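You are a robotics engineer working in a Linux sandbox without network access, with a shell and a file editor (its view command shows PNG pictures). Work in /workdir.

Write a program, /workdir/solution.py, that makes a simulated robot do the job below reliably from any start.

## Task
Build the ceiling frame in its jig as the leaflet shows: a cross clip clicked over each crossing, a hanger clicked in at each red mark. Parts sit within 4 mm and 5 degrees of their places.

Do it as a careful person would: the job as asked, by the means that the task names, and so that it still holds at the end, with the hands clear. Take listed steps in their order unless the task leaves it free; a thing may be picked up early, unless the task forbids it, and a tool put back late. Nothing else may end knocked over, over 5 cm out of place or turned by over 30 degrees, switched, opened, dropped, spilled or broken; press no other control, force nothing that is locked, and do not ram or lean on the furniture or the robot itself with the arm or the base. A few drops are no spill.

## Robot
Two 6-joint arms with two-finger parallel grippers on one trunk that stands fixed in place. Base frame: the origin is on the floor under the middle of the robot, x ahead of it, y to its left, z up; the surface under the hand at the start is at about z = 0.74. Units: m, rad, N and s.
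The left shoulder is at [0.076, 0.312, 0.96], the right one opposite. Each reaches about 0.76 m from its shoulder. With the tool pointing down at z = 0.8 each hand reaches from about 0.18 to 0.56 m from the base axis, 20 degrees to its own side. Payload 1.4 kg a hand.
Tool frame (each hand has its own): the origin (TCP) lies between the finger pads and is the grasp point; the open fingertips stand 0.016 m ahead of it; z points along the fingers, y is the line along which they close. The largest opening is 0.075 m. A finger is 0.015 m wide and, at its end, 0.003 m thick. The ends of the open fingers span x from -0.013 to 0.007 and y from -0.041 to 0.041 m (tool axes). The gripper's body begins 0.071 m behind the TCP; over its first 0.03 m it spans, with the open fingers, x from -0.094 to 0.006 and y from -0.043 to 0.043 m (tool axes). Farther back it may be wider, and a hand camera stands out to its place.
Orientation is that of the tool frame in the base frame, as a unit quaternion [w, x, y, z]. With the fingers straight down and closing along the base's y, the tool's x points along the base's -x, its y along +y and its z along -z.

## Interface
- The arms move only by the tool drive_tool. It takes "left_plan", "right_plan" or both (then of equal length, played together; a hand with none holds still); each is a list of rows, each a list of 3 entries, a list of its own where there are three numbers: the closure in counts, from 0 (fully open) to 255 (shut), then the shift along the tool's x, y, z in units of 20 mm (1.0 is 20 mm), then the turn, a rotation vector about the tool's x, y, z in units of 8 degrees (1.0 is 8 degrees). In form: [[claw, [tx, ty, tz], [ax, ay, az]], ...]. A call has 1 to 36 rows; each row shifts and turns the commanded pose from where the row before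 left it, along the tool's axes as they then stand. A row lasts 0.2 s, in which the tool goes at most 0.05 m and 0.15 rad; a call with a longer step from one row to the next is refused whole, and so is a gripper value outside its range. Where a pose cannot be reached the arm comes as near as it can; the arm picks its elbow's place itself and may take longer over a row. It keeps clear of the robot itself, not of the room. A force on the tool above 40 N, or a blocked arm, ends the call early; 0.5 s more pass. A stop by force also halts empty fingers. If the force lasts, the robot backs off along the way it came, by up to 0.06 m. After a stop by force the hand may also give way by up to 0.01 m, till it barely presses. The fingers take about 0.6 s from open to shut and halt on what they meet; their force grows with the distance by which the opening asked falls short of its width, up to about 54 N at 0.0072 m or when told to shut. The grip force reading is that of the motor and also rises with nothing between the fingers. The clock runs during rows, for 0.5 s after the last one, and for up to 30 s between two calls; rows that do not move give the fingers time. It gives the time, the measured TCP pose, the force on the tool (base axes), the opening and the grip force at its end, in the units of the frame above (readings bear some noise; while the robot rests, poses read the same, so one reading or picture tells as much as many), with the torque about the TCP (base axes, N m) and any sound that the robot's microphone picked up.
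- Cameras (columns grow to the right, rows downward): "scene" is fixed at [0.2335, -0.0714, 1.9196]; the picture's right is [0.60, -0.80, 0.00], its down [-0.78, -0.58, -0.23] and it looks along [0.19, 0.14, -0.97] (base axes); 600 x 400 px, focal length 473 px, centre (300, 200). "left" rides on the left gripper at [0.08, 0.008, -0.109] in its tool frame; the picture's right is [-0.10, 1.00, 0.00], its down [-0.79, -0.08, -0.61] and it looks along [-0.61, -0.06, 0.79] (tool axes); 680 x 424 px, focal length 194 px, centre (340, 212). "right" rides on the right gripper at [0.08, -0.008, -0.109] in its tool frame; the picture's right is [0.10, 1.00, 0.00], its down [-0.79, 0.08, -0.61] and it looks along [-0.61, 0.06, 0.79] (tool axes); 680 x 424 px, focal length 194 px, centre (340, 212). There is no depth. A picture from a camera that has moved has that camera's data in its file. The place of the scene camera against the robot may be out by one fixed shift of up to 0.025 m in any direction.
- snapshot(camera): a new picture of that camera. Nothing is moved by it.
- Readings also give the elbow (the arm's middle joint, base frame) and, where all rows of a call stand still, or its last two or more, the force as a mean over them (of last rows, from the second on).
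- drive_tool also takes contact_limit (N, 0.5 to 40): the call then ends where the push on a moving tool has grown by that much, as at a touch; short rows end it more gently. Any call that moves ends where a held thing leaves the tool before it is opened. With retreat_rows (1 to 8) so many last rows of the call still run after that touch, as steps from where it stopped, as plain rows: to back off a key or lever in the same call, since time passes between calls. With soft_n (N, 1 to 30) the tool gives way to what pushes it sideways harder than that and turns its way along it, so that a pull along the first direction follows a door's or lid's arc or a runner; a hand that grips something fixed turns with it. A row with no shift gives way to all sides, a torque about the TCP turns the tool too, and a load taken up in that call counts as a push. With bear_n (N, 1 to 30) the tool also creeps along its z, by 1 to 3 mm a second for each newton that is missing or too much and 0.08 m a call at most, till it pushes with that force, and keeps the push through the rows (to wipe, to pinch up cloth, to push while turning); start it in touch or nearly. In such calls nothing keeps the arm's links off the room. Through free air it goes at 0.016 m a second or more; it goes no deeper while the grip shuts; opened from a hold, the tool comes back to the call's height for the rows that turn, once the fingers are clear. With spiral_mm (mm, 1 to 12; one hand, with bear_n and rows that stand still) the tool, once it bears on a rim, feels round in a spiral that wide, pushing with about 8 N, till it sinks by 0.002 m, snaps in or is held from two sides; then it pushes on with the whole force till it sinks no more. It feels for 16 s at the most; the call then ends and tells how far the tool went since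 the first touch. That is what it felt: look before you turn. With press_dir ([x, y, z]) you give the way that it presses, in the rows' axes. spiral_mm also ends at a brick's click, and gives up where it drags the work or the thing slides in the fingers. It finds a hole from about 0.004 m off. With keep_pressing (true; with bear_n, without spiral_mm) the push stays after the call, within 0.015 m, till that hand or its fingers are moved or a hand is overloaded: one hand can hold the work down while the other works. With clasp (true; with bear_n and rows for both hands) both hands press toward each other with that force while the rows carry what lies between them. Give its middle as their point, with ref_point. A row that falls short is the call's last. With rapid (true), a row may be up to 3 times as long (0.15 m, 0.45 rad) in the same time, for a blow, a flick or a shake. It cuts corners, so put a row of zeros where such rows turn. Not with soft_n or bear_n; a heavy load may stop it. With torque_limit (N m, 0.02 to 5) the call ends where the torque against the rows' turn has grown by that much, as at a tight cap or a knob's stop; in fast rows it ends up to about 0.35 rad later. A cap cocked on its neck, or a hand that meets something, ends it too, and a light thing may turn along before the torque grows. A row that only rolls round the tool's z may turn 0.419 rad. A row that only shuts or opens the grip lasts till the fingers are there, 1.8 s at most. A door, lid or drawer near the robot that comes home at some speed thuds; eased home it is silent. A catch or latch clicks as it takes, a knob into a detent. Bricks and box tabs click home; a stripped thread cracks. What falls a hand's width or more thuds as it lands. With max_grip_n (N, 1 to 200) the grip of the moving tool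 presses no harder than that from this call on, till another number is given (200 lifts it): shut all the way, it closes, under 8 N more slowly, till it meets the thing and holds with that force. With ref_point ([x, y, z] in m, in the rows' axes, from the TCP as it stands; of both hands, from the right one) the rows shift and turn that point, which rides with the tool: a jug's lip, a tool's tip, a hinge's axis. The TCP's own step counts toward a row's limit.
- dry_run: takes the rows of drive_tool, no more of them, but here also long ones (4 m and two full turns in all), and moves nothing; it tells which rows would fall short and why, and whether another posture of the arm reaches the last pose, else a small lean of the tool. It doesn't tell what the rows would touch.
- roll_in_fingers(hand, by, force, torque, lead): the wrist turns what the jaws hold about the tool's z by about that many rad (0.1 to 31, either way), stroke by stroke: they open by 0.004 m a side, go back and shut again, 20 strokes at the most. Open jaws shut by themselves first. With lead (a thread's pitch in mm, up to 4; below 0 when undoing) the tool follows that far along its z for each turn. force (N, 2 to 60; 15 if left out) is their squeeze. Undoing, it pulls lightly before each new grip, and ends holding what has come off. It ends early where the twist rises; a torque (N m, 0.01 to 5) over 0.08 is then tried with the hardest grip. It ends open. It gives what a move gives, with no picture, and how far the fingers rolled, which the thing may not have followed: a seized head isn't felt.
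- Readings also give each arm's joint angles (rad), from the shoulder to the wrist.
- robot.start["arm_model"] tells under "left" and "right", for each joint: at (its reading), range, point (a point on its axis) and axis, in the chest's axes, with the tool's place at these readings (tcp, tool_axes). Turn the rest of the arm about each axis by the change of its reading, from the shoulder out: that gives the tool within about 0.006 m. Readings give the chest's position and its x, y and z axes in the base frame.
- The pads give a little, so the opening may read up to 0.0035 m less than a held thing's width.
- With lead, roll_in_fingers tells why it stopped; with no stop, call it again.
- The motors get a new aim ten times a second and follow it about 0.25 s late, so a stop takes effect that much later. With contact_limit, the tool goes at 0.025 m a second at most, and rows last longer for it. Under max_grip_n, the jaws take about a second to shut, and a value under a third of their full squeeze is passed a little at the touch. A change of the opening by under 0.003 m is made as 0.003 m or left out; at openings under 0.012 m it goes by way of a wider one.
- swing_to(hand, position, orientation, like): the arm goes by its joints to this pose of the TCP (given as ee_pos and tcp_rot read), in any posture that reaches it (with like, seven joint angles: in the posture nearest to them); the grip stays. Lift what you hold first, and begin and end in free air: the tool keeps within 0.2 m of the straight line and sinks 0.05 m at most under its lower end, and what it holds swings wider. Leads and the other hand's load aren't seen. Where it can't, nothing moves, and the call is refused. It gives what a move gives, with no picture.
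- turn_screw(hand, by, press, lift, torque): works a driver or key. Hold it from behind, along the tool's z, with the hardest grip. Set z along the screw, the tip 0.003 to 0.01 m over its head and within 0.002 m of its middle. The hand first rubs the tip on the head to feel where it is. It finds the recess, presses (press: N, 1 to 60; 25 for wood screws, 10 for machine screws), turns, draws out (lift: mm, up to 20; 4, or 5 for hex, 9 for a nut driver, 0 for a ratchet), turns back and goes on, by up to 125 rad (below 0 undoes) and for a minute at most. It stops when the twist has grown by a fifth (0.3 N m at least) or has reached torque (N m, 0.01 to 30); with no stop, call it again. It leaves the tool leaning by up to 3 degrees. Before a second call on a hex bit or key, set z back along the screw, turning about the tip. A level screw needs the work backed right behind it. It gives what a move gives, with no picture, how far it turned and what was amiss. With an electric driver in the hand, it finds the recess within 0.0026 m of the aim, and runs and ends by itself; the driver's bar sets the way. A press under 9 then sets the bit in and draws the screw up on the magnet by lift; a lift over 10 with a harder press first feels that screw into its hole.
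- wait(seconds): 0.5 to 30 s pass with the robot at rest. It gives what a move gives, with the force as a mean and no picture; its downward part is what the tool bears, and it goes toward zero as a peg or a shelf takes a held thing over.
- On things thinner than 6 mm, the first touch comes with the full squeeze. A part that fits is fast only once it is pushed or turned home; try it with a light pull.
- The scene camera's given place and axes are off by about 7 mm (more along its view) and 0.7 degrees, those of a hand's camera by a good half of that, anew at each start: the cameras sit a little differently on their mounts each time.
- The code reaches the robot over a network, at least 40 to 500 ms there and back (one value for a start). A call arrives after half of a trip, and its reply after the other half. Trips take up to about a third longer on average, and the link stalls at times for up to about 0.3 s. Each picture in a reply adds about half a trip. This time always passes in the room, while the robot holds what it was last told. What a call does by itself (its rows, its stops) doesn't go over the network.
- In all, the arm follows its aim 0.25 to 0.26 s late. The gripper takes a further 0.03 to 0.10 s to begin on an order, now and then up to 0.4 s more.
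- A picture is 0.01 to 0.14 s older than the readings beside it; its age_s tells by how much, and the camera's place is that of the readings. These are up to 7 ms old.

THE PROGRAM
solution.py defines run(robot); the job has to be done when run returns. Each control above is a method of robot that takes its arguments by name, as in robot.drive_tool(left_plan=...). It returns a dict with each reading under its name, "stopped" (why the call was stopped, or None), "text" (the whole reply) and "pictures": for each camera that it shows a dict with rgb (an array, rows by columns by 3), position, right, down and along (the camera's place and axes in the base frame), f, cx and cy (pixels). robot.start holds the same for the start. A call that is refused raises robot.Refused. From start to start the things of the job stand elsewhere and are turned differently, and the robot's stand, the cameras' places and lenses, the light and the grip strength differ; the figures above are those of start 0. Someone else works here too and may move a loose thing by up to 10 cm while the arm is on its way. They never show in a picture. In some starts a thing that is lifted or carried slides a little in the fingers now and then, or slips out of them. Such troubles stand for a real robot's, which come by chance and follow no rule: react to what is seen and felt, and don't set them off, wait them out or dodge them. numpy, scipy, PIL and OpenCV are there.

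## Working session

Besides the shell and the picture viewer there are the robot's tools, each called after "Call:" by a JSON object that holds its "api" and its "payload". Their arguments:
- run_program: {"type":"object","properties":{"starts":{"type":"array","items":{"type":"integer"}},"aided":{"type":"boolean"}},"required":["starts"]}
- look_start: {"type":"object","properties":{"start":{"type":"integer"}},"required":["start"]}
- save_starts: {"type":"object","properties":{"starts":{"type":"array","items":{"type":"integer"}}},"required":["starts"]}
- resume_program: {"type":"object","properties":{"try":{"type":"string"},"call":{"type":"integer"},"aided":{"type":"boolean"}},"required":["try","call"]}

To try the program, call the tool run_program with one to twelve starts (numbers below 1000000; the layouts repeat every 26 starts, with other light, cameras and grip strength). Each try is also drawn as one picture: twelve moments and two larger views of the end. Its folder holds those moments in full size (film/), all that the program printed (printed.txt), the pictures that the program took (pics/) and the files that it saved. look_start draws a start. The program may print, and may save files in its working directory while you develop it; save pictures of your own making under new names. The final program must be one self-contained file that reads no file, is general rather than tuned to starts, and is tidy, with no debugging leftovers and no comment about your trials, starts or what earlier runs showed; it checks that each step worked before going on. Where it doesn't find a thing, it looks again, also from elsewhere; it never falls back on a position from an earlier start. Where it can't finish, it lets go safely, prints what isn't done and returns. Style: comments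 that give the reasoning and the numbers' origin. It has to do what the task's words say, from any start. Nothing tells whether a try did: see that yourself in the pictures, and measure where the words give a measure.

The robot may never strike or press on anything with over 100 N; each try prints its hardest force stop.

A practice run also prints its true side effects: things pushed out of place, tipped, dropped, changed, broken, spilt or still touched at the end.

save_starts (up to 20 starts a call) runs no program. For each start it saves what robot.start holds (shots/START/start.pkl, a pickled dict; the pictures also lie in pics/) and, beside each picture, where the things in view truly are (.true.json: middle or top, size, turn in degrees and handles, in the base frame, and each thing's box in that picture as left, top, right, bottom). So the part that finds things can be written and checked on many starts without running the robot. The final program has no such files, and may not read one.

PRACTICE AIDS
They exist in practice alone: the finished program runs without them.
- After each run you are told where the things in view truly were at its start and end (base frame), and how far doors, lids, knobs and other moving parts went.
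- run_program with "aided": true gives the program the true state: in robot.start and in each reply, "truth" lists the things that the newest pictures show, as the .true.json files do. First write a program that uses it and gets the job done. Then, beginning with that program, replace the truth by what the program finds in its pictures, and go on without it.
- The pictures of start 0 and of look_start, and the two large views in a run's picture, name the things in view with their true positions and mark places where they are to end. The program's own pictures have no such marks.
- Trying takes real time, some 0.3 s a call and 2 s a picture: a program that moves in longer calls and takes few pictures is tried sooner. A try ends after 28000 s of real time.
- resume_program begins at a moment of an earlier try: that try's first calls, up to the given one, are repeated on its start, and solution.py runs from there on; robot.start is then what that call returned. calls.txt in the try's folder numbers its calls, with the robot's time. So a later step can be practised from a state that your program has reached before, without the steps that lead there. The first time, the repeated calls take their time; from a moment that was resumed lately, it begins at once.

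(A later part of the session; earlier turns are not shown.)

```bash
cd /workdir && ls && ls dev | head -80 && wc -l src/*.py && diff -r dev/src_ctx11a src | head -200
```

```text
build.py
dev
dev.txt
pics
runs
shots
solution.py
src
start0
v
__pycache__
armcal.py
b_held.py
b_part.py
ba2.py
ba3.py
bench
bench.py
ck.py
final_021.py
finger.py
hooks.py
jig7.pkl
jigba.py
jigfit.py
jigs.pkl
lay2.py
layouts.py
leaf.pkl
lg.sh
mkbench.py
mkleaf.py
modelba.py
partba.py
reach.py
rect.py
show.py
sol.py
src_ctx10a
src_ctx11a
src_ctx3
src_ctx4
src_ctx5
src_ctx6
src_ctx7
src_ctx9a
t1.py
t_arm.py
t_beam.py
t_block.py
t_calls.py
t_cmd.py
t_cov.py
t_det.py
t_drop.py
t_elbow.py
t_fa.py
t_far.py
t_felt.py
t_fin.py
t_finger.py
t_fric.py
t_fric2.py
t_glare.py
t_held.py
t_held2.py
t_ins.py
t_j.py
t_jig.py
t_leaf.py
t_leaf2.py
t_miss.py
t_miss2.py
t_miss3.py
t_miss4.py
t_noway.py
t_oor.py
t_path.py
t_plan.py
t_rake.py
t_rake2.py
t_reach2.py
t_reach3.py
t_rim.py
t_seat.py
t_slid.py
t_stiff.py
t_stuck.py
t_sv.py
t_tr.py
   107 src/a_geometry.py
   162 src/b_models.py
   249 src/c_vision.py
   286 src/d_arm.py
   109 src/e_room.py
   148 src/f_search.py
   398 src/g_plan.py
   593 src/h_job.py
  2052 total
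diff -r dev/src_ctx11a/f_search.py src/f_search.py
134a135,136
>             # A pose on top of known things borrows their edges, so its score counts for less.
>             doubtful[-1].score -= 0.08 * ground.taken(shape, doubtful[-1].pose)
137,138c139
<     # A pose on top of a known part borrows that part's edges, so one on the bare table goes first.
<     for match in sorted(doubtful, key=lambda m: 0.08 * ground.taken(shape, m.pose) - m.score):
---
>     for match in sorted(doubtful, key=lambda m: -m.score):
diff -r dev/src_ctx11a/g_plan.py src/g_plan.py
10a11
> CRAMPED = (0.6, 0.3 * MM)          # the least reserve and margin (see hold_costs) for seating a part
219,220c220,224
<         self.finish = np.array([seat_costs(arm, kind, seats, kind.grasps, kind.widths, kind.depths, bodies)[0]
<                                 for arm in arms]) + np.where(kind.firm, 0, np.inf)
---
>         for limits in ((), CRAMPED):
>             self.finish = np.array([seat_costs(arm, kind, seats, kind.grasps, kind.widths, kind.depths, bodies,
>                                                *limits)[0] for arm in arms]) + np.where(kind.firm, 0, np.inf)
>             if np.isfinite(self.finish).any():
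>                 break
234d237
<         # The table's near edge lies 0.17 m before the jig's middle.
241c244,246
<         ok = np.nonzero((free > 15 * MM) & (carry(inv(self.jig), P)[..., 0].min(1) > -0.15))[0][:700]
---
>         # The table's near edge lies 0.17 m before the jig's middle. Close to it, a part that topples may fall.
>         inside = carry(inv(self.jig), P)[..., 0].min(1) + 0.17
>         ok = np.nonzero((free > 15 * MM) & (inside > 20 * MM))[0][:700]
243c248
<         self.tolls = REGRIP + 0.5 * (1 - free[ok] / 0.04)
---
>         self.tolls = REGRIP + 0.5 * (1 - free[ok] / 0.04) + np.maximum(1 - inside[ok] / 0.08, 0)
298c303
<                                       self.bodies, 0.6, 0.3 * MM)
---
>                                       self.bodies, *CRAMPED)
diff -r dev/src_ctx11a/h_job.py src/h_job.py
129,130c129,134
<         match, slid = (fit(pic.tool @ inv(self.grasp), *doubt) for doubt in ((mm, degrees), (10, 10)))
<         if best_of([match, slid], (0, 0.015)) is slid:
---
>         expected = pic.tool @ inv(self.grasp)
>         match = fit(expected, mm, degrees)
>         # A seated clip behind a held one lends it a false edge. So a clip that fits just where it
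>         # was has slid only if that fits far better. The same goes for any part that has swung round.
>         slid = fit(expected, 10, 10)
>         if best_of([match, slid], (0, 0.13 if part.kind is CLIPS and match.odd < 1.7 else 0.015)) is slid:
131a136,138
>         if match.score < 0.7:
>             swung = fit(fit(expected, 20, 45).pose, 4, 5)
>             match = best_of([match, swung], (0, 0.1))
205c212
<                                          least=0.72 if tipping else THERE)
---
>                                          least=0.68 if tipping else THERE)
467a475,476
>         if np.isinf(plan.finish).all():   # what seems to bar every seat may have been seen wrongly
>             return self.survey()
470a480
>             log("no choice: finish", np.isfinite(plan.finish).sum(1), "picks", [np.isfinite(plan.picks(p.pose, self.bodies(p))).sum(1) for p in loose], "leaflet", gap(self.leaflet @ inv(LEAFLET_ON_FOOT), self.jig), [(a.true_foot, gap(a.trim, np.eye(4))) for a in self.arms])  #DEV
```

```bash
cd /workdir && cat src/h_job.py
```

```text
# ---------------------------------------------------------------------------------------------
# The job
# ---------------------------------------------------------------------------------------------

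# The rows of Job.pass_rim: share of the reach, depth under the rim (mm), shares of the dip and of
# the twist, push downward (N) and share of the push sideways.
SWEEP = np.array([
    (-1, -4, 1, 0, 0, 0), (-1, -1, 1, 0, 0, 0), (-1, 2, 1, 0, 1, 0), (-1, 3, 1, 0, 1.5, 0), (-1, 3, 1, 0, 1.5, 0),
    (-0.5, 3, 1, 0.5, 1.5, 0.3), (0, 3, 1, 1, 1.5, 0.6), (0.3, 3, 1, 0, 1.5, 1), (0.5, 3, 1, -1, 1.5, 1),
    (0.5, 4, 1, -1, 1.5, 1), (0.5, 4, 0.8, 0, 2, 1), (0.5, 4, 0.6, 1, 2, 1), (0.5, 5, 0.5, 1, 2, 1),
    (0.3, 5, 0.4, 0, 2, 1), (0.3, 5, 0.3, -1, 2, 1), (0.3, 5, 0.2, -1, 2, 0.8), (0, 6, 0.1, 0, 2, 0.6),
    (0, 6, 0, 0.7, 2, 0.3), (0, 6, 0, 0.7, 2, 0), (0, 6, 0, -0.4, 2, 0), (0, 6, 0, 0, 2, 0), (0, 6, 0, 0, 2, 0)])
# Where each hand looks from at first: azimuth from its shoulder (outward is positive), reach,
# height, lean and turn of the tool. The first views show the jig, the others the table around it.
SURVEY = [(-40, 0.30, 0.93, 0, 0), (-40, 0.34, 0.90, 0, -60), (-45, 0.44, 0.90, 15, 25), (-20, 0.48, 0.92, 20, 0),
          (5, 0.47, 0.92, 14, 30), (-15, 0.45, 0.92, 0, 90), (5, 0.36, 0.92, 0, 90), (30, 0.40, 0.92, 0, 70),
          (40, 0.34, 0.92, 0, 20), (-15, 0.25, 0.93, 0, 85), (-5, 0.25, 0.95, 0, 0)]
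FAR_VIEWS = [(-25, 0.58, 0.9, 40, 0), (-10, 0.58, 0.9, 40, 0), (10, 0.58, 0.9, 40, 0)]   # once the leaflet is known
STOCK = {LONGS: 2, SHORTS: 3, CLIPS: 6, HANGERS: 4}   # long ones first: a short one looks like half of one
THERE, GONE = 0.6, 0.45           # scores of a fit over which a part is there, and under which it is not
EMPTY = 4 * MM                    # fingers that are less open than this hold nothing


class Lost(Trouble):
    """A part is not where it was."""

    def __init__(self, part):
        super().__init__(f"a {part.kind.shape.name} is not where it was")
        self.part = part


def misfit(shape, T, seat):
    """How far the worst lower corner of a part is from its place in a seat: sideways, and in height."""
    corners = shape.lo * [(1, 1, 1), (-1, 1, 1), (1, -1, 1), (-1, -1, 1)]
    off = min((carry(T - seat @ turn, corners) for turn in TWINS), key=lambda d: norm(d).sum())
    return norm(off[:, :2]).max(), np.abs(off[:, 2]).max()


class Job:
    def __init__(self, robot):
        self.link = Link(robot)
        self.arms = [Arm(self.link, hand) for hand in ("left", "right")]
        self.arm = self.arms[0]   # the arm at work; the other one is parked
        self.jig = self.leaflet = None
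        self.surveys = 0
        self.parts = []
        self.held = None          # the part in the hand
        self.grasp = None         # the tool's pose in that part's frame
        self.grip = None          # the index of the kind's grasp that is most like it
        self.doubt_frame = False  # whether a part has failed to go in since the frame was inspected

    def bodies(self, *without):
        """All that the hands must keep clear of. The frame is fixed by the first sight of the
        jig, which may be out by 25 mm, so the trunk is placed by the shoulders."""
        left, right = (arm.true_foot for arm in self.arms)
        trunk = pose((left + right) / 2, about(2, math.atan2(*(left - right)[:2] * (-1, 1))))
        fixed = [(TRUNK, trunk), (JIG, self.jig), (LEAFLET, self.leaflet)]
        return [b for b in fixed if b[1] is not None] + [p.body for p in self.parts if p not in without]

    # -- moving about --

    def use(self, arm):
        if arm is not self.arm:
            self.park()
        self.arm = arm

    def park(self):
        self.travel(pose((0.22, 0.5 * self.arm.side, 0.97), tool_axes(50 * self.arm.side)))

    def travel(self, goal, run_up=False):
        """Takes the hand, with what it holds, to a tool pose."""
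        arm = self.arm
        load = None if self.held is None else carry(inv(self.grasp), self.held.kind.shape.points[::4])
        if norm(gap(goal, arm.tool)[:3]) > 0.1:
            arm.trim = np.eye(4)
        path = find_route(arm, arm.backward(goal), self.bodies(self.held), load)
        if path is None:
            raise Trouble("no free way for the hand")
        arm.follow(path, run_up=run_up)

    # -- seeing --

    def calibrate_camera(self):
        """The fingers' outline tells how the camera sits on its hand."""
        arm = self.arm
        pic = Picture(self.link.snapshot(arm.hand), np.eye(4), arm.mount, arm.opening)
        doubt = levered(spread((2.5, 2.5, 4.5), 0.25, arm.mount[:3, :3]), -arm.mount[:3, 3])
        match = locate(pic, Fingers(arm.opening), np.eye(4), doubt, tries=4000)
        log("camera", arm.hand, round(match.score, 2), np.round((inv(match.pose) @ arm.mount)[:3, 3] / MM, 1))  #DEV
        if match.score > 0.75:
            arm.mount = inv(match.pose) @ arm.mount
        return match.score > 0.75

    def observe(self):
        """A picture. If it shows enough of the jig, that corrects its pose and the arm's model."""
        arm = self.arm
        pic = arm.look()
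        if self.held is not None:
            self.held.pose = pic.tool @ inv(self.grasp)
        if arm.sightings:
            match = locate(pic, JIG, self.jig, pic.doubt(self.jig), [p.body for p in self.parts],
                           1000 if len(arm.sightings) > 3 else 6000)
        else:
            match = find_jig(pic)
        if match.score > (0.65 if arm.sightings else 0.7) and match.seen > 0.06 and match.odd < 8:
            if self.jig is None:
                self.jig = pose((*match.pose[:2, 3], TABLE), about(2, rotvec(match.pose[:3, :3])[2]))
            pic.tool_doubt = levered(match.covariance, pic.tool[:3, 3] - match.pose[:3, 3])
            pic.tool = self.jig @ inv(match.pose) @ pic.tool
            arm.learn(pic.tool, pic.tool_doubt)
            pic.sighted = True
        return pic

    def sight_held(self, pic, mm, degrees):
        """Fits the held part. The pads fix it across them; along them it may be out by so many mm
        and degrees, or by much more if it has slid."""
        part = self.held
        if self.arm.opening < EMPTY:
            raise Lost(part)

        def fit(expected, mm, degrees):
            askew = 0.7 + degrees / 10 if part.kind.firm[self.grip] else 3 + degrees / 1.5
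            doubt = spread((mm, 0.5 + mm / 20, mm), (askew, degrees, askew), pic.tool[:3, :3])
            doubt = levered(doubt, expected[:3, 3] - carry(pic.tool, PAD[None])[0]) + spread(0.1, 0.05)
            return locate(pic, part.kind.shape, expected, doubt, self.bodies(part), 1000 + 500 * round(mm))

        expected = pic.tool @ inv(self.grasp)
        match = fit(expected, mm, degrees)
        # A seated clip behind a held one lends it a false edge. So a clip that fits just where it
        # was has slid only if that fits far better. The same goes for any part that has swung round.
        slid = fit(expected, 10, 10)
        if best_of([match, slid], (0, 0.13 if part.kind is CLIPS and match.odd < 1.7 else 0.015)) is slid:
            match = fit(slid.pose, 4, 5)
        if match.score < 0.7:
            swung = fit(fit(expected, 20, 45).pose, 4, 5)
            match = best_of([match, swung], (0, 0.1))
        if match.score > 0.55:
            self.grasp = inv(match.pose) @ pic.tool
        part.pose = pic.tool @ inv(self.grasp)
        return match.score > 0.55

    def sight_part(self, pic, part, mm, degrees, anchor=False, lengthwise=0):
        """Fits a part that lies near its known pose. False if it shows to be gone, None if the
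        picture doesn't tell. With anchor, the part's being level on the table corrects the hand's pose."""
        tilt, height = (0.3, 0.7) if part.level else (2, 1.5)
        doubt = pic.doubt(part.pose) + spread((mm, mm, height), (tilt, tilt, degrees))
        doubt += spread((lengthwise, 0, 0), 0, part.pose[:3, :3])
        match = locate(pic, part.kind.shape, part.pose, doubt, self.bodies(part), 300 + 200 * round(mm + lengthwise))
        if match.score < THERE or match.seen < 0.1:
            return False if match.score < GONE and match.seen > 0.2 else None
        part.lay(match.pose)
        if anchor:
            fix = part.pose @ inv(match.pose)
            self.arm.trim, pic.tool = fix @ self.arm.trim, fix @ pic.tool
        return True

    def look_at(self, point, count):
        """Pictures of a spot from 0.25 m, each from another side."""
        R = tool_axes(RNG.uniform(-180, 180, 400), RNG.uniform(0, 40, 400))
        views = pose(point, R) @ pose((-0.035, 0, -0.14))
        costs = [hold_costs(arm, views, 0.12, 0, self.bodies()) + 0.3 * (arm is not self.arm) for arm in self.arms]
        k = int(np.argmin([np.sort(cost)[10] for cost in costs]))
        self.use(self.arms[k])
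        self.arm.set_opening(0.075)
        pictures, cost = [], costs[k]
        while len(pictures) < count and np.isfinite(cost).any():
            view = views[cost.argmin()]
            self.travel(view)
            pictures.append(self.observe())
            cost += 2 * np.exp(-(norm(gap(views, view)[:, 3:]) / 0.7) ** 2)
        return pictures

    def tour(self, arm, again):
        """One hand's pictures of its half of the table."""
        self.use(arm)
        arm.set_opening(0.075)
        calibrated, taken = bool(arm.sightings) or self.calibrate_camera(), []
        for view in SURVEY + FAR_VIEWS * (self.leaflet is not None):
            azimuth, reach, height, pitch, turn = view + RNG.uniform(-1, 1, 5) * (10, 0.02, 0.01, 0, 20) * again
            p = arm.true_foot + about(2, azimuth * arm.side * DEG)[:, 0] * reach
            T = pose((p[0], p[1], height), tool_axes((azimuth + turn) * arm.side, pitch))
            q = arm.backward(T[None])
            if within_limits(q, 0).all() and hand_room(arm, q, arm.opening, self.bodies())[0] > 0.01:
                self.travel(T)
                calibrated = calibrated or self.calibrate_camera()
                taken.append((arm.read_joints, self.observe()))
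        for joints, pic in taken:
            if not pic.sighted:   # by now the arm's model is better than when this was taken
                pic.tool, pic.tool_doubt = arm.predict(joints)[0], arm.doubt(joints)
        return [pic for joints, pic in taken]

    def survey(self):
        """Looks the table over with both hands, drops the loose parts that are no longer where
        they were, and adds those that are missing. Each survey looks from other places."""
        again, self.surveys = self.surveys > 0, self.surveys + 1
        pictures = [pic for arm in self.arms[::-1] for pic in self.tour(arm, again)]
        if not all(arm.sightings for arm in self.arms):
            raise Trouble("the jig was not found")
        self.leaflet = find_leaflet(pictures, self.jig)
        for part in [part for part in self.parts if part.seat is None]:
            if verify(pictures, *part.body, self.bodies(part), not part.level).score < THERE:
                self.parts.remove(part)
        # Parts are laid out on the table, and clips upright; only later may they have fallen.
        table, frame = (self.jig @ pose((0.155, 0, 0)), (0.325, 0.8)), (self.jig, (0.18, 0.25))
        for area, tipping in [(table, False)] + again * [(frame, True)]:
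            for kind, count in STOCK.items():
                count -= sum(part.kind is kind for part in self.parts)
                rests = kind.rests[:1] if kind is CLIPS and not again else kind.rests
                found = count and search(pictures, kind.shape, rests, count, area, self.bodies(), tipping,
                                         least=0.68 if tipping else THERE)
                self.parts += [Part(kind, T) for T in found or ()]
        mark(self, "surveyed")  #DEV

    def find_again(self, part):
        """Searches for a part that was moved or has fallen: close by first, and then farther off."""
        self.parts.remove(part)
        spot, pictures = np.r_[part.middle[:2], TABLE], []
        for radius, offsets in ((0.05, [(0, 0)]), (0.13, []), (0.2, [(0, 0.13), (0, -0.13), (0.08, 0), (-0.08, 0)])):
            for offset in offsets:
                pictures += self.look_at(spot + (*offset, 0.02), 1 if pictures else 3)
            found = search(pictures, part.kind.shape, part.kind.rests, 1, (pose(spot), (radius, radius)),
                           self.bodies(), tipping=True, least=0.74 if radius < 0.1 else 0.66)
            if found:
                if part.seat is not None and max(misfit(part.kind.shape, found[0], part.seat)) > 6 * MM:
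                    part.seat = None
                part.lay(found[0])
                self.parts.append(part)
                mark(self, "found again")  #DEV
                return

    # -- handling --

    def best_opening(self, tool, width):
        """The opening that leaves most room between a part and its neighbours."""
        openings = np.minimum(width + np.array([24, 20, 16, 12, 8]) * MM, 0.075)
        q = np.tile(self.arm.backward(backed(tool, 3 * MM)), (len(openings), 1))
        return openings[np.argmax(np.round(hand_room(self.arm, q, openings, self.bodies()) / MM))]

    def check_around(self, part):
        """Looks at a part from close by, and at the loose parts around it. A channel that someone
        has moved along its length looks much the same, so it is searched for that way."""
        pic = self.observe()
        if not self.sight_part(pic, part, 5, 4, anchor=True, lengthwise=0 if part.kind.snaps else 25):
            raise Lost(part)
        for other in self.parts:
            near = other.kind.shape.distance(carry(inv(other.pose), pic.tool[None, :3, 3]))[0] < 0.13
            if near and other is not part and other.seat is None and self.sight_part(pic, other, 2, 2) is False:
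                raise Lost(other)

    def pick(self, part, grip):
        arm, kind = self.arm, part.kind
        grasp, width, depth = kind.grasps[grip], kind.widths[grip], kind.depths[grip]
        arm.set_opening(self.best_opening(part.pose @ grasp, width))
        self.travel(backed(part.pose @ grasp, depth + 25 * MM), run_up=True)
        self.check_around(part)
        if np.isinf(hold_costs(arm, (part.pose @ grasp)[None], width, depth, self.bodies(part), 0.2, -2 * MM)).all():
            raise Trouble("no room for the planned grip")
        arm.settle(backed(part.pose @ grasp, depth + 3 * MM), 1.5 * MM)
        if not self.sight_part(self.observe(), part, 1.5, 1.5, anchor=True):
            raise Lost(part)
        if norm(gap(backed(part.pose @ grasp, depth + 3 * MM), arm.tool)[:2]) > 1.5 * MM:
            arm.settle(backed(part.pose @ grasp, depth + 3 * MM), 1.5 * MM)
        arrived = arm.arrive(part.pose @ grasp) < 5 * MM
        if arrived:
            arm.set_opening(0)
        if not arrived or not max(EMPTY, kind.firm[grip] * (width - 10 * MM)) < arm.opening < width + 4 * MM:
            log("   opening", arm.opening, width, arrived)  #DEV
< truncated lines 270-323 >
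...der the shut fingertips to where it can be grasped."""
        found = plan.rake(part, self.bodies(part))
        if found is None:
            raise Trouble(f"a {part.kind.shape.name} is out of reach")
        arm, tool, pull = found
        log("rake", part.kind.shape.name, arm.hand, part.middle, lean(tool) / DEG, pull)  #DEV
        self.use(arm)
        arm.set_opening(0.075)
        self.travel(backed(raised(tool, 25 * MM), 30 * MM), run_up=True)
        before = part.middle
        self.check_around(part)
        tool = pose(part.middle - before) @ tool
        arm.set_opening(0)
        arm.settle(raised(tool, 12 * MM), 2 * MM)
        shares = np.r_[0, 0, np.linspace(0, 1, math.ceil(norm(pull) / 0.006)), 1]
        aims = arm.bearing(pose(np.outer(shares, pull)) @ tool, FINGERTIP, -2.5 * UP + pull / norm(pull))
        arm.play(np.r_[arm.paced(aims[:1], 0.006), aims])
        arm.line(backed(raised(pose(pull) @ tool, 40 * MM), 10 * MM), 0.012)
        part.pose = pose(pull) @ part.pose
        self.find_again(part)

    # -- fitting --

    def seat_now(self, pic, seat):
        """A clip's or hanger's seat as the channels under it lie: they have some play in the jig."""
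        shift = np.zeros(3)
        for part in self.parts if self.held.kind.snaps else ():
            if part.seat is not None and not part.kind.snaps and abs((inv(part.seat) @ seat)[1, 3]) < 0.02:
                if self.sight_part(pic, part, 1, 0.4) is False or max(misfit(*part.body, part.seat)) > 5 * MM:
                    part.pose = part.seat
                moved = (part.pose @ inv(part.seat) @ seat - seat)[:3, 3] * (1, 1, 0)
                across = part.seat[:3, 1]
                shift += across * (moved @ across) if self.held.kind is CLIPS else moved
        return pose(np.clip(shift, -3 * MM, 3 * MM)) @ seat

    def line_up(self, seat, height):
        """Brings the held part over its seat by sight. Gives the seat as it was last seen."""
        arm, part = self.arm, self.held
        for k in range(4):
            pic = self.observe()
            if not self.sight_held(pic, *((1.5, 2) if k else (5, 5))) and k:
                raise Trouble(f"the held {part.kind.shape.name} can't be made out")
            now = self.seat_now(pic, seat)
            side, high = misfit(*part.body, raised(now, height))
            log(f"  aim {np.round(gap(part.pose, raised(now, height)) / np.repeat([MM, DEG], 3), 1)} worst {side / MM:.1f} {high / MM:.1f} seat {np.round(gap(now, seat)[:2] / MM, 1)}")  #DEV
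            q = arm.backward((now @ self.grasp)[None])
            if not within_limits(q, 0.2).all() or hand_room(arm, q, arm.opening, self.bodies(part))[0] < -2 * MM:
                raise Trouble(f"a {part.kind.shape.name} has slid in the fingers")
            if side < 2 * MM and high < 4 * MM or k == 3:
                return now
            arm.settle(raised(now, height) @ self.grasp, 1.5 * MM)

    def pass_rim(self, seat, rim, corner):
        """Works the part past a place where it has less play than the hand's aim is good for.

        It comes down off-centre with one edge dipped, so that this edge is sure to be inside,
        and is pushed over until the edge meets the wall and the rest drops in. Twisting to and
        fro breaks the friction meanwhile, and finds the one degree in which it fits."""
        size = (self.held.kind.shape.hi - self.held.kind.shape.lo)[:2]
        over, depth, tilted, twisted, down, pushed = SWEEP.T
        options = []
        for lead in np.roll([(1, 1), (-1, -1), (1, -1), (-1, 1)], -corner, 0) * (rim.reach > 0):
            moves = np.c_[np.outer(over, lead * rim.reach), np.maximum(rim.height - depth * MM, 0),
                          np.outer(tilted, (lead * rim.dip / size)[::-1] * (-1, 1)), twisted * rim.twist]
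            elbow = self.arm.backward(seat @ nudge(np.eye(4), moves) @ self.grasp)[:, 2].min()
            options.append((min(elbow, LOWEST[2] + 0.15), lead, moves))
        _, lead, moves = max(options, key=lambda option: option[0])   # the first corner within easy reach
        self.work(seat, moves, np.outer(down, -UP) + np.outer(pushed * rim.push, seat[:3, :2] @ lead))
        status(self, seat, f"rim {rim.height / MM:.0f}")  #DEV
        return (self.arm.tool @ inv(self.grasp) - seat)[2, 3] < rim.height - 2.5 * MM

    def push_home(self, seat):
        """Presses the part down, and if it snaps in, harder and harder until that is heard."""
        snaps = self.held.kind.snaps
        for force in (10, 15, 20, 24, 28) if snaps else ():
            if not self.link.snapped:
                self.press(seat, force)
                status(self, seat, f"F {force}")  #DEV
        self.press(seat, 0.5)
        return self.link.snapped or not snaps

    def work_in(self, seat, attempt):
        """From over its seat, takes the part past its rims and home. Resting on the last rim, it
        would be twisted out of the fingers by the push, so it is first seen to be down."""
        *upper, last = self.held.kind.rims
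        if not all(self.pass_rim(seat, rim, attempt) for rim in upper):
            return False
        for corner in range(attempt, attempt + 2):
            self.pass_rim(seat, last, corner)
            self.press(seat, 3)
            status(self, seat, "light")  #DEV
            self.sight_held(self.observe(), 1.5, 3)
            side, high = misfit(*self.held.body, seat)
            log("   seen", np.round(gap(self.held.pose, seat) / np.repeat([MM, DEG], 3), 1), round(side / MM, 1), round(high / MM, 1))  #DEV
            if (self.link.snapped or side < 5 * MM and high < 7 * MM) and self.push_home(seat):
                return True
            if side > 8 * MM or high > last.height + 5 * MM:
                return False
        return False

    def withdraw(self, seat, height):
        """Lifts the part out again with a wiggle: wedged, it would lift the channel from its slots."""
        heights = np.arange((self.arm.tool @ inv(self.grasp) - seat)[2, 3], height, 2 * MM)
        if len(heights) > 1:
            wiggle = np.outer(np.sin(np.arange(len(heights)) * math.pi / 2), (0.7 * MM, 0, 0, 0, 0, 1.5 * DEG))
            self.work(seat, wiggle + np.outer(heights, np.eye(6)[2]), np.zeros((len(heights), 3)))
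        self.arm.line(raised(seat, height) @ self.grasp, run_up=True)

    def insert(self, seat):
        kind = self.held.kind
        height = kind.rims[0].height + 8 * MM
        self.travel(raised(seat @ self.grasp, height + 4 * MM), run_up=True)
        for attempt in range(4):
            now = self.line_up(seat, height)
            mark(self, "aimed")  #DEV
            if self.work_in(now, attempt):
                return self.leave_in(seat)
            self.withdraw(now, height)
        self.doubt_frame = True
        raise Trouble(f"a {kind.shape.name} does not go in")

    def leave_in(self, seat):
        """Lets go of the part in its seat. A snap proves that it is home; a channel is looked at."""
        part = self.held
        part.seat, part.level = seat, True
        self.release()
        part.pose = seat
        if not part.kind.snaps:
            if self.sight_part(self.observe(), part, 2, 1) is False:
                raise Lost(part)
            log("   inspect", np.round(np.array(misfit(*part.body, seat)) / MM, 1))  #DEV
            if max(misfit(*part.body, seat)) > 5 * MM:
                part.seat, part.level = None, False

    # -- the whole job --

    def open_steps(self):
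        """The leaflet's steps that are not finished: the kind and the empty seats of each."""
        filled = [part.seat[:3, 3] for part in self.parts if part.seat is not None]
        steps = [(kind, [S for S in self.jig @ np.array(seats) if all(norm(S[:3, 3] - p) > MM for p in filled)])
                 for kind, seats in STEPS]
        return [step for step in steps if step[1]]

    def fetch(self, kind, seats):
        """Picks up the part of this kind that is easiest to get into one of the seats, or, if no
        grasp reaches any, draws one nearer."""
        loose = [part for part in self.parts if part.kind is kind and part.seat is None]
        if not loose:
            return self.survey()
        # What lies on the jig goes first, as it may be in the way of the others.
        on_jig = [part for part in loose if (np.abs(carry(inv(self.jig), part.middle[None])) < JIG.hi)[0, :2].all()]
        plan = Plan(self.arms, self.jig, kind, seats, self.bodies())
        if np.isinf(plan.finish).all():   # what seems to bar every seat may have been seen wrongly
            return self.survey()
        choice = (plan.choose(on_jig, self.bodies) or plan.choose(loose, self.bodies)
                  or plan.choose(loose, self.bodies, 0.45, 0.5 * MM))
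        if choice is None:
            log("no choice: finish", np.isfinite(plan.finish).sum(1), "picks", [np.isfinite(plan.picks(p.pose, self.bodies(p))).sum(1) for p in loose], "leaflet", gap(self.leaflet @ inv(LEAFLET_ON_FOOT), self.jig), [(a.true_foot, gap(a.trim, np.eye(4))) for a in self.arms])  #DEV
            part = min(loose, key=lambda p: p.tried.min() + min(norm(p.middle - a.foot) for a in self.arms))
            part.tried += 0.1
            return self.rake(part, plan)
        part, side, grip = choice
        part.tried[side] += 0.6 * np.exp(-kind.unlike(kind.grasps[grip]) ** 2)
        self.use(self.arms[side])
        log("picking", kind.shape.name, self.arm.hand, part.middle.round(3).tolist(), f"lean {lean(part.pose @ kind.grasps[grip]) / DEG:.0f}", (carry(kind.grasps[grip], PAD[None])[0] / MM).round(), round(kind.widths[grip] / MM))  #DEV
        self.pick(part, grip)
        log("picked", self.arm.opening, np.round(gap(self.grasp, kind.grasps[grip]) / np.repeat([MM, DEG], 3), 1))  #DEV

    def deliver(self, may_seat):
        """Takes the held part to a seat, or to a place from which it is nearer to one."""
        kind, steps = self.held.kind, self.open_steps()
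        seats = next(seats for other, seats in steps if other is kind)
        plan = Plan(self.arms, self.jig, kind, seats, self.bodies(self.held))
        found = plan.destination(self.arm, self.grasp, self.grip, may_seat and steps[0][0] is kind)
        if found is None:
            raise Trouble(f"no place for the held {kind.shape.name}")
        place, final = found
        log("to", "seat" if final else "stopover", ((inv(self.jig) @ place)[:3, 3] / MM).round(), f"up {place[2, 2]:.1f} lean {lean(place @ self.grasp) / DEG:.0f}")  #DEV
        return self.insert(place) if final else self.put_down(place)

    def recover(self, trouble):
        """Gets the hand clear after a trouble, and looks for what is lost."""
        arm, part, lost = self.arm, self.held, getattr(trouble, "part", None)
        if part is not None:
            arm.set_opening(0)    # if the part is gone, this gives the fingers time to show it
            T = arm.tool @ inv(self.grasp)
            if self.link.snapped:
                self.leave_in(min(self.open_steps()[0][1], key=lambda seat: norm((T - seat)[:3, 3])))
            elif arm.opening < EMPTY:
                part.pose, self.held, lost = T, None, part
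        if arm.tool[2, 3] < TABLE + 0.12:
            arm.line(raised(arm.tool, 40 * MM))
        if lost is not None:
            self.find_again(lost)

    def inspect(self):
        """Looks at the frame from three sides. A channel that is out of its slots counts as loose
        again, unless a clip holds it, and a part that is gone is searched for."""
        self.doubt_frame = False
        pictures = self.look_at(self.jig[:3, 3] + 0.07 * UP, 3)
        seated = [part for part in self.parts if part.seat is not None]
        clips = np.array([part.seat[:3, 3] for part in seated if part.kind is CLIPS]).reshape(-1, 3)
        for part in seated:
            match = verify(pictures, part.kind.shape, part.seat, self.bodies(part), tipping=True)
            log("   final", part.kind.shape.name, round(match.score, 2), np.round(np.array(misfit(part.kind.shape, match.pose, part.seat)) / MM, 1))  #DEV
            if not part.kind.snaps and (np.abs(carry(inv(part.seat), clips)[:, 1]) < 0.01).any():
                continue
            shifted = match.score > THERE and max(misfit(part.kind.shape, match.pose, part.seat)) > 5 * MM
            if 0 < match.score < GONE:
                self.find_again(part)
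            elif shifted and not part.kind.snaps:
                part.seat, part.level, part.pose = None, False, match.pose

    def step(self, idle, troubled):
        """Does the next thing; idle steps have passed since a part last went in. True when all is done."""
        if self.held is not None:
            self.deliver(may_seat=not troubled)
        elif self.doubt_frame:
            self.inspect()
        # Parts that are not known of may be in the way, and may be why nothing goes forward.
        elif self.surveys < 3 and len(self.parts) < sum(STOCK.values()) or idle > 6 * (self.surveys + 1):
            self.survey()
        elif self.open_steps():
            self.fetch(*self.open_steps()[0])
        else:
            self.inspect()
            return not self.open_steps()
        return False

    def build(self):
        """Goes on step by step until the frame is built, or until there is no more hope of it."""
        trouble, idle, most = None, 0, 0
        while idle < 40 and self.surveys < 8:
            last, trouble = trouble, None
            try:
                if last is not None:
                    self.recover(last)
                if self.step(idle, last is not None):
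                    return
                mark(self, "stepped")  #DEV
            except (Trouble, ValueError) as caught:   # ValueError: a fit or a plan had nothing to go on
                log(__import__("traceback").format_exc()) if isinstance(caught, ValueError) else 0  #DEV
                print("Trouble:", caught)
                trouble = caught
            seated = sum(part.seat is not None for part in self.parts)
            idle, most = (0, seated) if seated > most else (idle + 1, most)

    def finish(self):
        """Sets down what the hand may still hold, takes it clear, and tells how things stand."""
        for attempt in range(6):
            try:
                if self.held is not None and attempt < 3:
                    self.deliver(may_seat=False)
                elif self.held is not None:
                    self.let_go()
                self.park()
                break
            except (Trouble, ValueError) as caught:
                print("Trouble:", caught)
        if self.jig is None:
            return print("Not done: the jig was not found.")
        for kind, seats in self.open_steps():
            print(f"Not done: {len(seats)} x {kind.shape.name} missing in the frame.")
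        if not self.open_steps():
            print("The frame is built.")


def run(robot):
    job = Job(robot)
    job.build()
    job.finish()
```

```bash
cd /workdir && cat src/d_arm.py
```

```text
# ---------------------------------------------------------------------------------------------
# An arm. Lengths and limits are those of robot.start["arm_model"]. The joints are counted as
# azimuth, shoulder, elbow, wrist pitch, wrist yaw (0 when straight) and roll.
# ---------------------------------------------------------------------------------------------

UPPER, FORE, FORE_OFFSET, WRIST = 0.264, 0.245, 0.06, 0.0739
TCP_FROM_WRIST = np.array([0.044, 0, 0.1664])
# The elbow is straight at 0.24. Near that, the force reckoned from the motors is wild and stops the arm.
LOWEST = np.array([-2.2, -1.0, 0.5, -1.536, -1.536, -2.06])
HIGHEST = np.array([2.2, 2.06, 3.05, 1.536, 1.536, 2.06])
# Room kept to the limits: for the readings' error, and at the elbow for control near full reach.
RESERVE = np.array([0, 0.1, 0.3, 0.12, 0.12, 0.12])
# Each joint is a spring towards its aim (N m / rad, from the force read while pressing on a top).
STIFFNESS = np.array([80, 80, 80, 10, 10, 10])
# Friction holds a joint 3 to 10 mrad behind its aim. A run-up, always from the same side and from
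# above, makes that lag the same each time: the hand then lands within about 0.6 mm.
RUN_UP = np.outer([1, 1, 0.66, 0.33, 0], [-14, -30, -25, 25, -16, -16]) * 1e-3


def chain(q):
    """Tool pose, and a point and the axis of each joint, from the foot of the shoulder."""
    q = np.moveaxis(np.asarray(q, float), -1, 0)
    base = about(2, q[0])
    upper, fore, link = (base @ about(1, a) for a in np.cumsum(q[1:4], 0))
    shoulder = base[..., 0] * 0.02
    elbow = shoulder + upper[..., 2] * UPPER
    bend = elbow + fore[..., 2] * FORE - fore[..., 0] * FORE_OFFSET
    wrist = bend + link[..., 2] * WRIST
    R = link @ about(0, q[4]) @ about(2, q[5])
    points = np.stack([0 * shoulder, shoulder, elbow, bend, wrist, wrist], -2)
    axes = np.stack([base[..., 2], *[base[..., 1]] * 3, link[..., 0], R[..., 2]], -2)
    return pose(wrist + R @ TCP_FROM_WRIST, R), points, axes


def unchain(T):
    """Joint angles (elbow up) for tool poses. Out of reach, the elbow comes out straight."""
    R = T[..., :3, :3]
    wrist = T[..., :3, 3] - R @ TCP_FROM_WRIST
    azimuth = np.arctan2(wrist[..., 1], wrist[..., 0])
    A = about(2, -azimuth) @ R
    lean = np.arctan2(A[..., 0, 2], A[..., 2, 2]) % (2 * math.pi)
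    yaw = -np.arcsin(np.clip(A[..., 1, 2], -1, 1))
    roll = np.arctan2(A[..., 1, 0], A[..., 1, 1])
    r = norm(wrist[..., :2]) - 0.02 - WRIST * np.sin(lean)
    z = wrist[..., 2] - WRIST * np.cos(lean)
    fore = math.hypot(FORE, FORE_OFFSET)
    fold = np.arccos(np.clip((r * r + z * z - UPPER ** 2 - fore ** 2) / (2 * UPPER * fore), -1, 1))
    shoulder = np.arctan2(r, z) - np.arctan2(fore * np.sin(fold), UPPER + fore * np.cos(fold))
    elbow = fold + math.atan2(FORE_OFFSET, FORE)
    return np.stack([azimuth, shoulder, elbow, lean - shoulder - elbow, yaw, roll], -1)


def within_limits(q, reserve=1.0):
    return ((q > LOWEST + reserve * RESERVE) & (q < HIGHEST - reserve * RESERVE)).all(-1)


def allowed(aims):
    """Aims brought within the joints' limits. Where the elbow must be bent more, shoulder and
    wrist make up for it, so that the hand comes nearer and does not sink."""
    aims = aims + np.outer(np.maximum(LOWEST[2] + 0.03 - aims[:, 2], 0), (0, -0.5, 1, -0.5, 0, 0))
    return np.clip(aims, LOWEST + 0.03, HIGHEST - 0.03)


def finely(corners):
    """A path through these joint angles, in steps of 0.03 rad at most."""
    legs = [np.linspace(a, b, 2 + int(np.abs(b - a).max() / 0.03))[1:] for a, b in zip(corners, corners[1:])]
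    return np.concatenate([corners[:1], *legs])


class Trouble(Exception):
    """A step did not go as planned."""


class Arm:
    """Moves one hand and knows where it truly is.

    The readings are out by some degrees. Every sight of the jig tells the true pose of the hand,
    and a model of the errors is fitted to these: a shift of the arm's foot, an offset and a sag
    at each joint, and an offset of the tool."""
    PRIOR = np.r_[np.array([30, 20, 2]) * MM, np.array([3.5, 2.5, 2.5, 2.5, 2.5, 2.5]) * DEG,
                  np.array([0.01, 3, 3, 5, 5, 5]) * DEG, np.full(3, 1 * MM), np.full(3, 0.3 * DEG)]
    FLOOR = spread(0.8, 0.2)      # what the model does not explain

    def __init__(self, link, hand):
        self.link, self.hand = link, hand
        self.side = 1 if hand == "left" else -1
        self.foot = np.array([0.06, 0.3 * self.side, 0.96])
        # The camera's place on the hand as the task gives it, until the fingers tell it better.
        axes = np.array([[-0.0974 * self.side, -0.7873, -0.6089], [0.9952, -0.077 * self.side, -0.0597 * self.side],
                         [0, -0.6118, 0.791]])
        self.mount = pose((0.08, 0.008 * self.side, -0.1095), rot(rotvec(axes)))
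        self.errors, self.errors_doubt = np.zeros(len(self.PRIOR)), np.diag(self.PRIOR ** 2)
        self.sightings = []
        self.trim = np.eye(4)         # what the latest sight of the jig adds to the model, hereabouts
        self.claw = 0
        self.aim = self.read_joints   # the readings that the joints are expected to come to

    # -- readings --

    def reading(self, name):
        return self.link.state[f"{self.hand}_{name}"]

    @property
    def opening(self):
        return self.reading("opening")

    @property
    def elbow_straight(self):
        return self.reading("joint angles")[3] < 0.35

    @property
    def read_joints(self):
        w, x, y, z = self.reading("tcp_rot")
        return unchain(pose(self.reading("ee_pos") - self.foot, Rotation.from_quat([x, y, z, w]).as_matrix()))

    @property
    def joints(self):
        return self.read_joints + self.bend(self.read_joints, self.errors)

    @property
    def tool(self):
        return self.forward(self.joints)

    # -- the model --

    @staticmethod
    def bend(q, errors):
        """True minus read joint angles. The sag goes with the lever that the hand's weight has."""
        T, points, axes = chain(q)
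        weight = T[..., None, :3, 3] + (T[..., :3, :3] @ (-0.03, 0, -0.11))[..., None, :]
        return errors[3:9] + errors[9:15] * (np.cross(weight - points, -UP) * axes).sum(-1)

    @property
    def true_foot(self):
        return self.foot + self.errors[:3]

    def model(self, q, errors):
        return pose(self.foot + errors[:3]) @ chain(q)[0] @ nudge(np.eye(4), errors[15:])

    def forward(self, q):
        return self.trim @ self.model(q, self.errors)

    def backward(self, T):
        return unchain(pose(-self.true_foot) @ inv(self.trim) @ T @ inv(nudge(np.eye(4), self.errors[15:])))

    def predict(self, read):
        """True tool poses for joint readings, and how they change with the model's numbers."""
        T, *moved = (self.model(read + self.bend(read, e), e)
                     for e in [self.errors, *(self.errors + 1e-5 * np.eye(len(self.errors)))])
        return T, np.stack([gap(M, T) for M in moved], -1) / 1e-5

    def doubt(self, read):
        J = self.predict(read)[1]
        return J @ self.errors_doubt @ J.T + self.FLOOR

    def learn(self, true_tool, covariance):
        """Takes in a sighting of the present pose; it replaces an earlier one from much the same."""
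        here = self.read_joints
        self.sightings = [s for s in self.sightings if np.abs(s[0] - here).max() > 0.12]
        self.sightings.append((here, true_tool, np.linalg.inv(np.linalg.cholesky(covariance + self.FLOOR))))
        read, seen, whiten = map(np.array, zip(*self.sightings))
        for turn in range(4):
            T, J = self.predict(read)
            miss, J = (whiten @ gap(seen, T)[..., None])[..., 0], whiten @ J
            trust = 1 / np.sqrt(1 + (norm(miss) / 6) ** 2) if turn else np.ones(len(miss))
            miss, J = (miss * trust[:, None]).ravel(), np.concatenate(J * trust[:, None, None])
            self.errors_doubt = np.linalg.inv(J.T @ J + np.diag(self.PRIOR ** -2))
            self.errors = self.errors + self.errors_doubt @ (J.T @ miss - self.errors / self.PRIOR ** 2)
        self.trim = true_tool @ inv(self.predict(here)[0])

    # -- moving --

    def play(self, aims):
        """Aims the joints at these readings, one in each row. Where the robot can't follow, it
        goes on from the pose that it reached, and so must the aim."""
        for k in range(0, len(aims), 36):
            T = chain(np.array([self.aim, *aims[k:k + 36]]))[0]
            rows = [[self.claw, (S[:3, 3] / 0.02).tolist(), (rotvec(S[:3, :3]) / (8 * DEG)).tolist()]
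                    for S in inv(T[:-1]) @ T[1:]]
            stopped = self.link.move("drive_tool", **{f"{self.hand}_plan": rows})
            if self.elbow_straight:
                self.bend_elbow()
                raise Trouble("the elbow has gone straight")
            if stopped or "out of reach" in self.link.state["text"]:
                self.aim = self.read_joints
                if stopped or len(aims) > k + 36 or norm(gap(chain(self.aim)[0], T[-1])[:3]) > 0.03:
                    raise Trouble(stopped or "the arm can't go there")
            else:
                self.aim = aims[k:k + 36][-1]

    def bend_elbow(self):
        """Rows can't be trusted to bend a straight elbow the right way; a move by the joints can."""
        for _ in range(3):
            if self.elbow_straight:
                position = np.array(self.reading("ee_pos"))
                inward = (self.foot - position) * (1, 1, 0)
                self.link.move("swing_to", hand=self.hand, orientation=list(self.reading("tcp_rot")),
                               position=(position + 0.06 * inward / norm(inward) + 0.05 * UP).tolist(),
                               like=np.add(self.reading("joint angles"), (0, -0.5, 0, 1, -0.5, 0, 0)).tolist())
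        self.aim = self.read_joints

    def as_read(self, q):
        return q - self.bend(q - self.bend(q, self.errors), self.errors)

    def paced(self, aims, stride):
        """Rows along a path of aims, within the limits of a row."""
        aims = finely(np.array([self.aim, *allowed(aims)]))
        T = chain(aims)[0]
        steps = gap(T[1:], T[:-1])
        effort = np.maximum(norm(steps[:, :3]) / stride, norm(steps[:, 3:]) / 0.14)
        clock = np.r_[0, np.cumsum(np.maximum(effort, np.abs(np.diff(aims, axis=0)).max(1) / 0.2) + 1e-9)]
        marks = np.linspace(0, clock[-1], math.ceil(clock[-1]) + 1)
        if len(marks) > 3:        # half-length rows at both ends soften the start and the stop
            marks = np.sort(np.r_[marks, marks[1] / 2, marks[-1] - marks[1] / 2])
        return np.stack([np.interp(marks[1:], clock, joint) for joint in aims.T], -1)

    def follow(self, path, stride=0.04, run_up=False):
        """Goes along a path of true joint angles. What the hand is still off after a run-up comes
        from its weight, and is made up for from there on."""
        aims = self.paced(self.as_read(path), stride)
        self.play(np.r_[aims, aims[-1] + RUN_UP] if run_up else aims)
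        if run_up:
            self.aim = self.read_joints

    def line(self, goal, stride=0.02, run_up=False):
        """Goes straight to a true tool pose."""
        start = self.forward(self.aim + self.bend(self.aim, self.errors))
        self.follow(self.backward(nudge(start, np.outer(np.linspace(0, 1, 9)[1:], gap(goal, start)))), stride, run_up)

    def settle(self, goal, tolerance=1 * MM, tries=2):
        """Height counts half: it is the least repeatable, and the least important."""
        for _ in range(tries):
            self.line(goal, run_up=True)
            miss = gap(goal, self.tool)
            if norm(miss[:3] * (1, 1, 0.5)) < tolerance and norm(miss[3:]) * 0.12 < tolerance:
                break
        if norm(miss[:3]) > 8 * MM:
            raise Trouble("the hand does not get to its place")

    def arrive(self, goal):
        """Goes straight to a pose from a settled one. Gives how far it stays short along the fingers."""
        for aim in range(2):
            start = self.forward(self.aim + self.bend(self.aim, self.errors))
            short = (inv(self.tool) @ goal)[2, 3]
            if not aim or 1.5 * MM < short < 6 * MM:
                self.line(start @ pose(short * UP) if aim else goal, 0.01)
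        return (inv(self.tool) @ goal)[2, 3]

    def bearing(self, tools, spot, force):
        """Aims that make the hand, held at these poses, push with a force at a spot (tool frame).

        Aiming the hand beyond what it touches would tilt it and drag it outward by a centimetre.
        Instead each joint's spring is wound up by just the torque that this force puts on it."""
        read = self.as_read(self.backward(tools))
        T, points, axes = chain(read)
        torque = (np.cross(carry(T, spot[None]) - points, np.asarray(force)[..., None, :]) * axes).sum(-1)
        return allowed(read + torque / STIFFNESS)

    def set_opening(self, width):
        self.claw = int(np.clip(round(255 * (1 - width / 0.075)), 0, 255))
        self.play([self.aim])

    def look(self):
        return Picture(self.link.snapshot(self.hand), self.tool, self.mount, self.opening, self.doubt(self.read_joints))


class Link:
    """The robot's calls, with the latest readings and the sounds heard."""

    def __init__(self, robot):
        self.robot, self.state = robot, robot.start
        self.snapped = False

    def move(self, call, **arguments):
        """Makes a call that moves. Gives why it was stopped or refused, or None."""
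        try:
            self.state = getattr(self.robot, call)(**arguments)
        except self.robot.Refused as refusal:
            return str(refusal)
        self.snapped |= "snap" in self.state["text"]
        return self.state["stopped"]

    def snapshot(self, camera):
        return self.robot.snapshot(camera=camera)["pictures"][camera]
```

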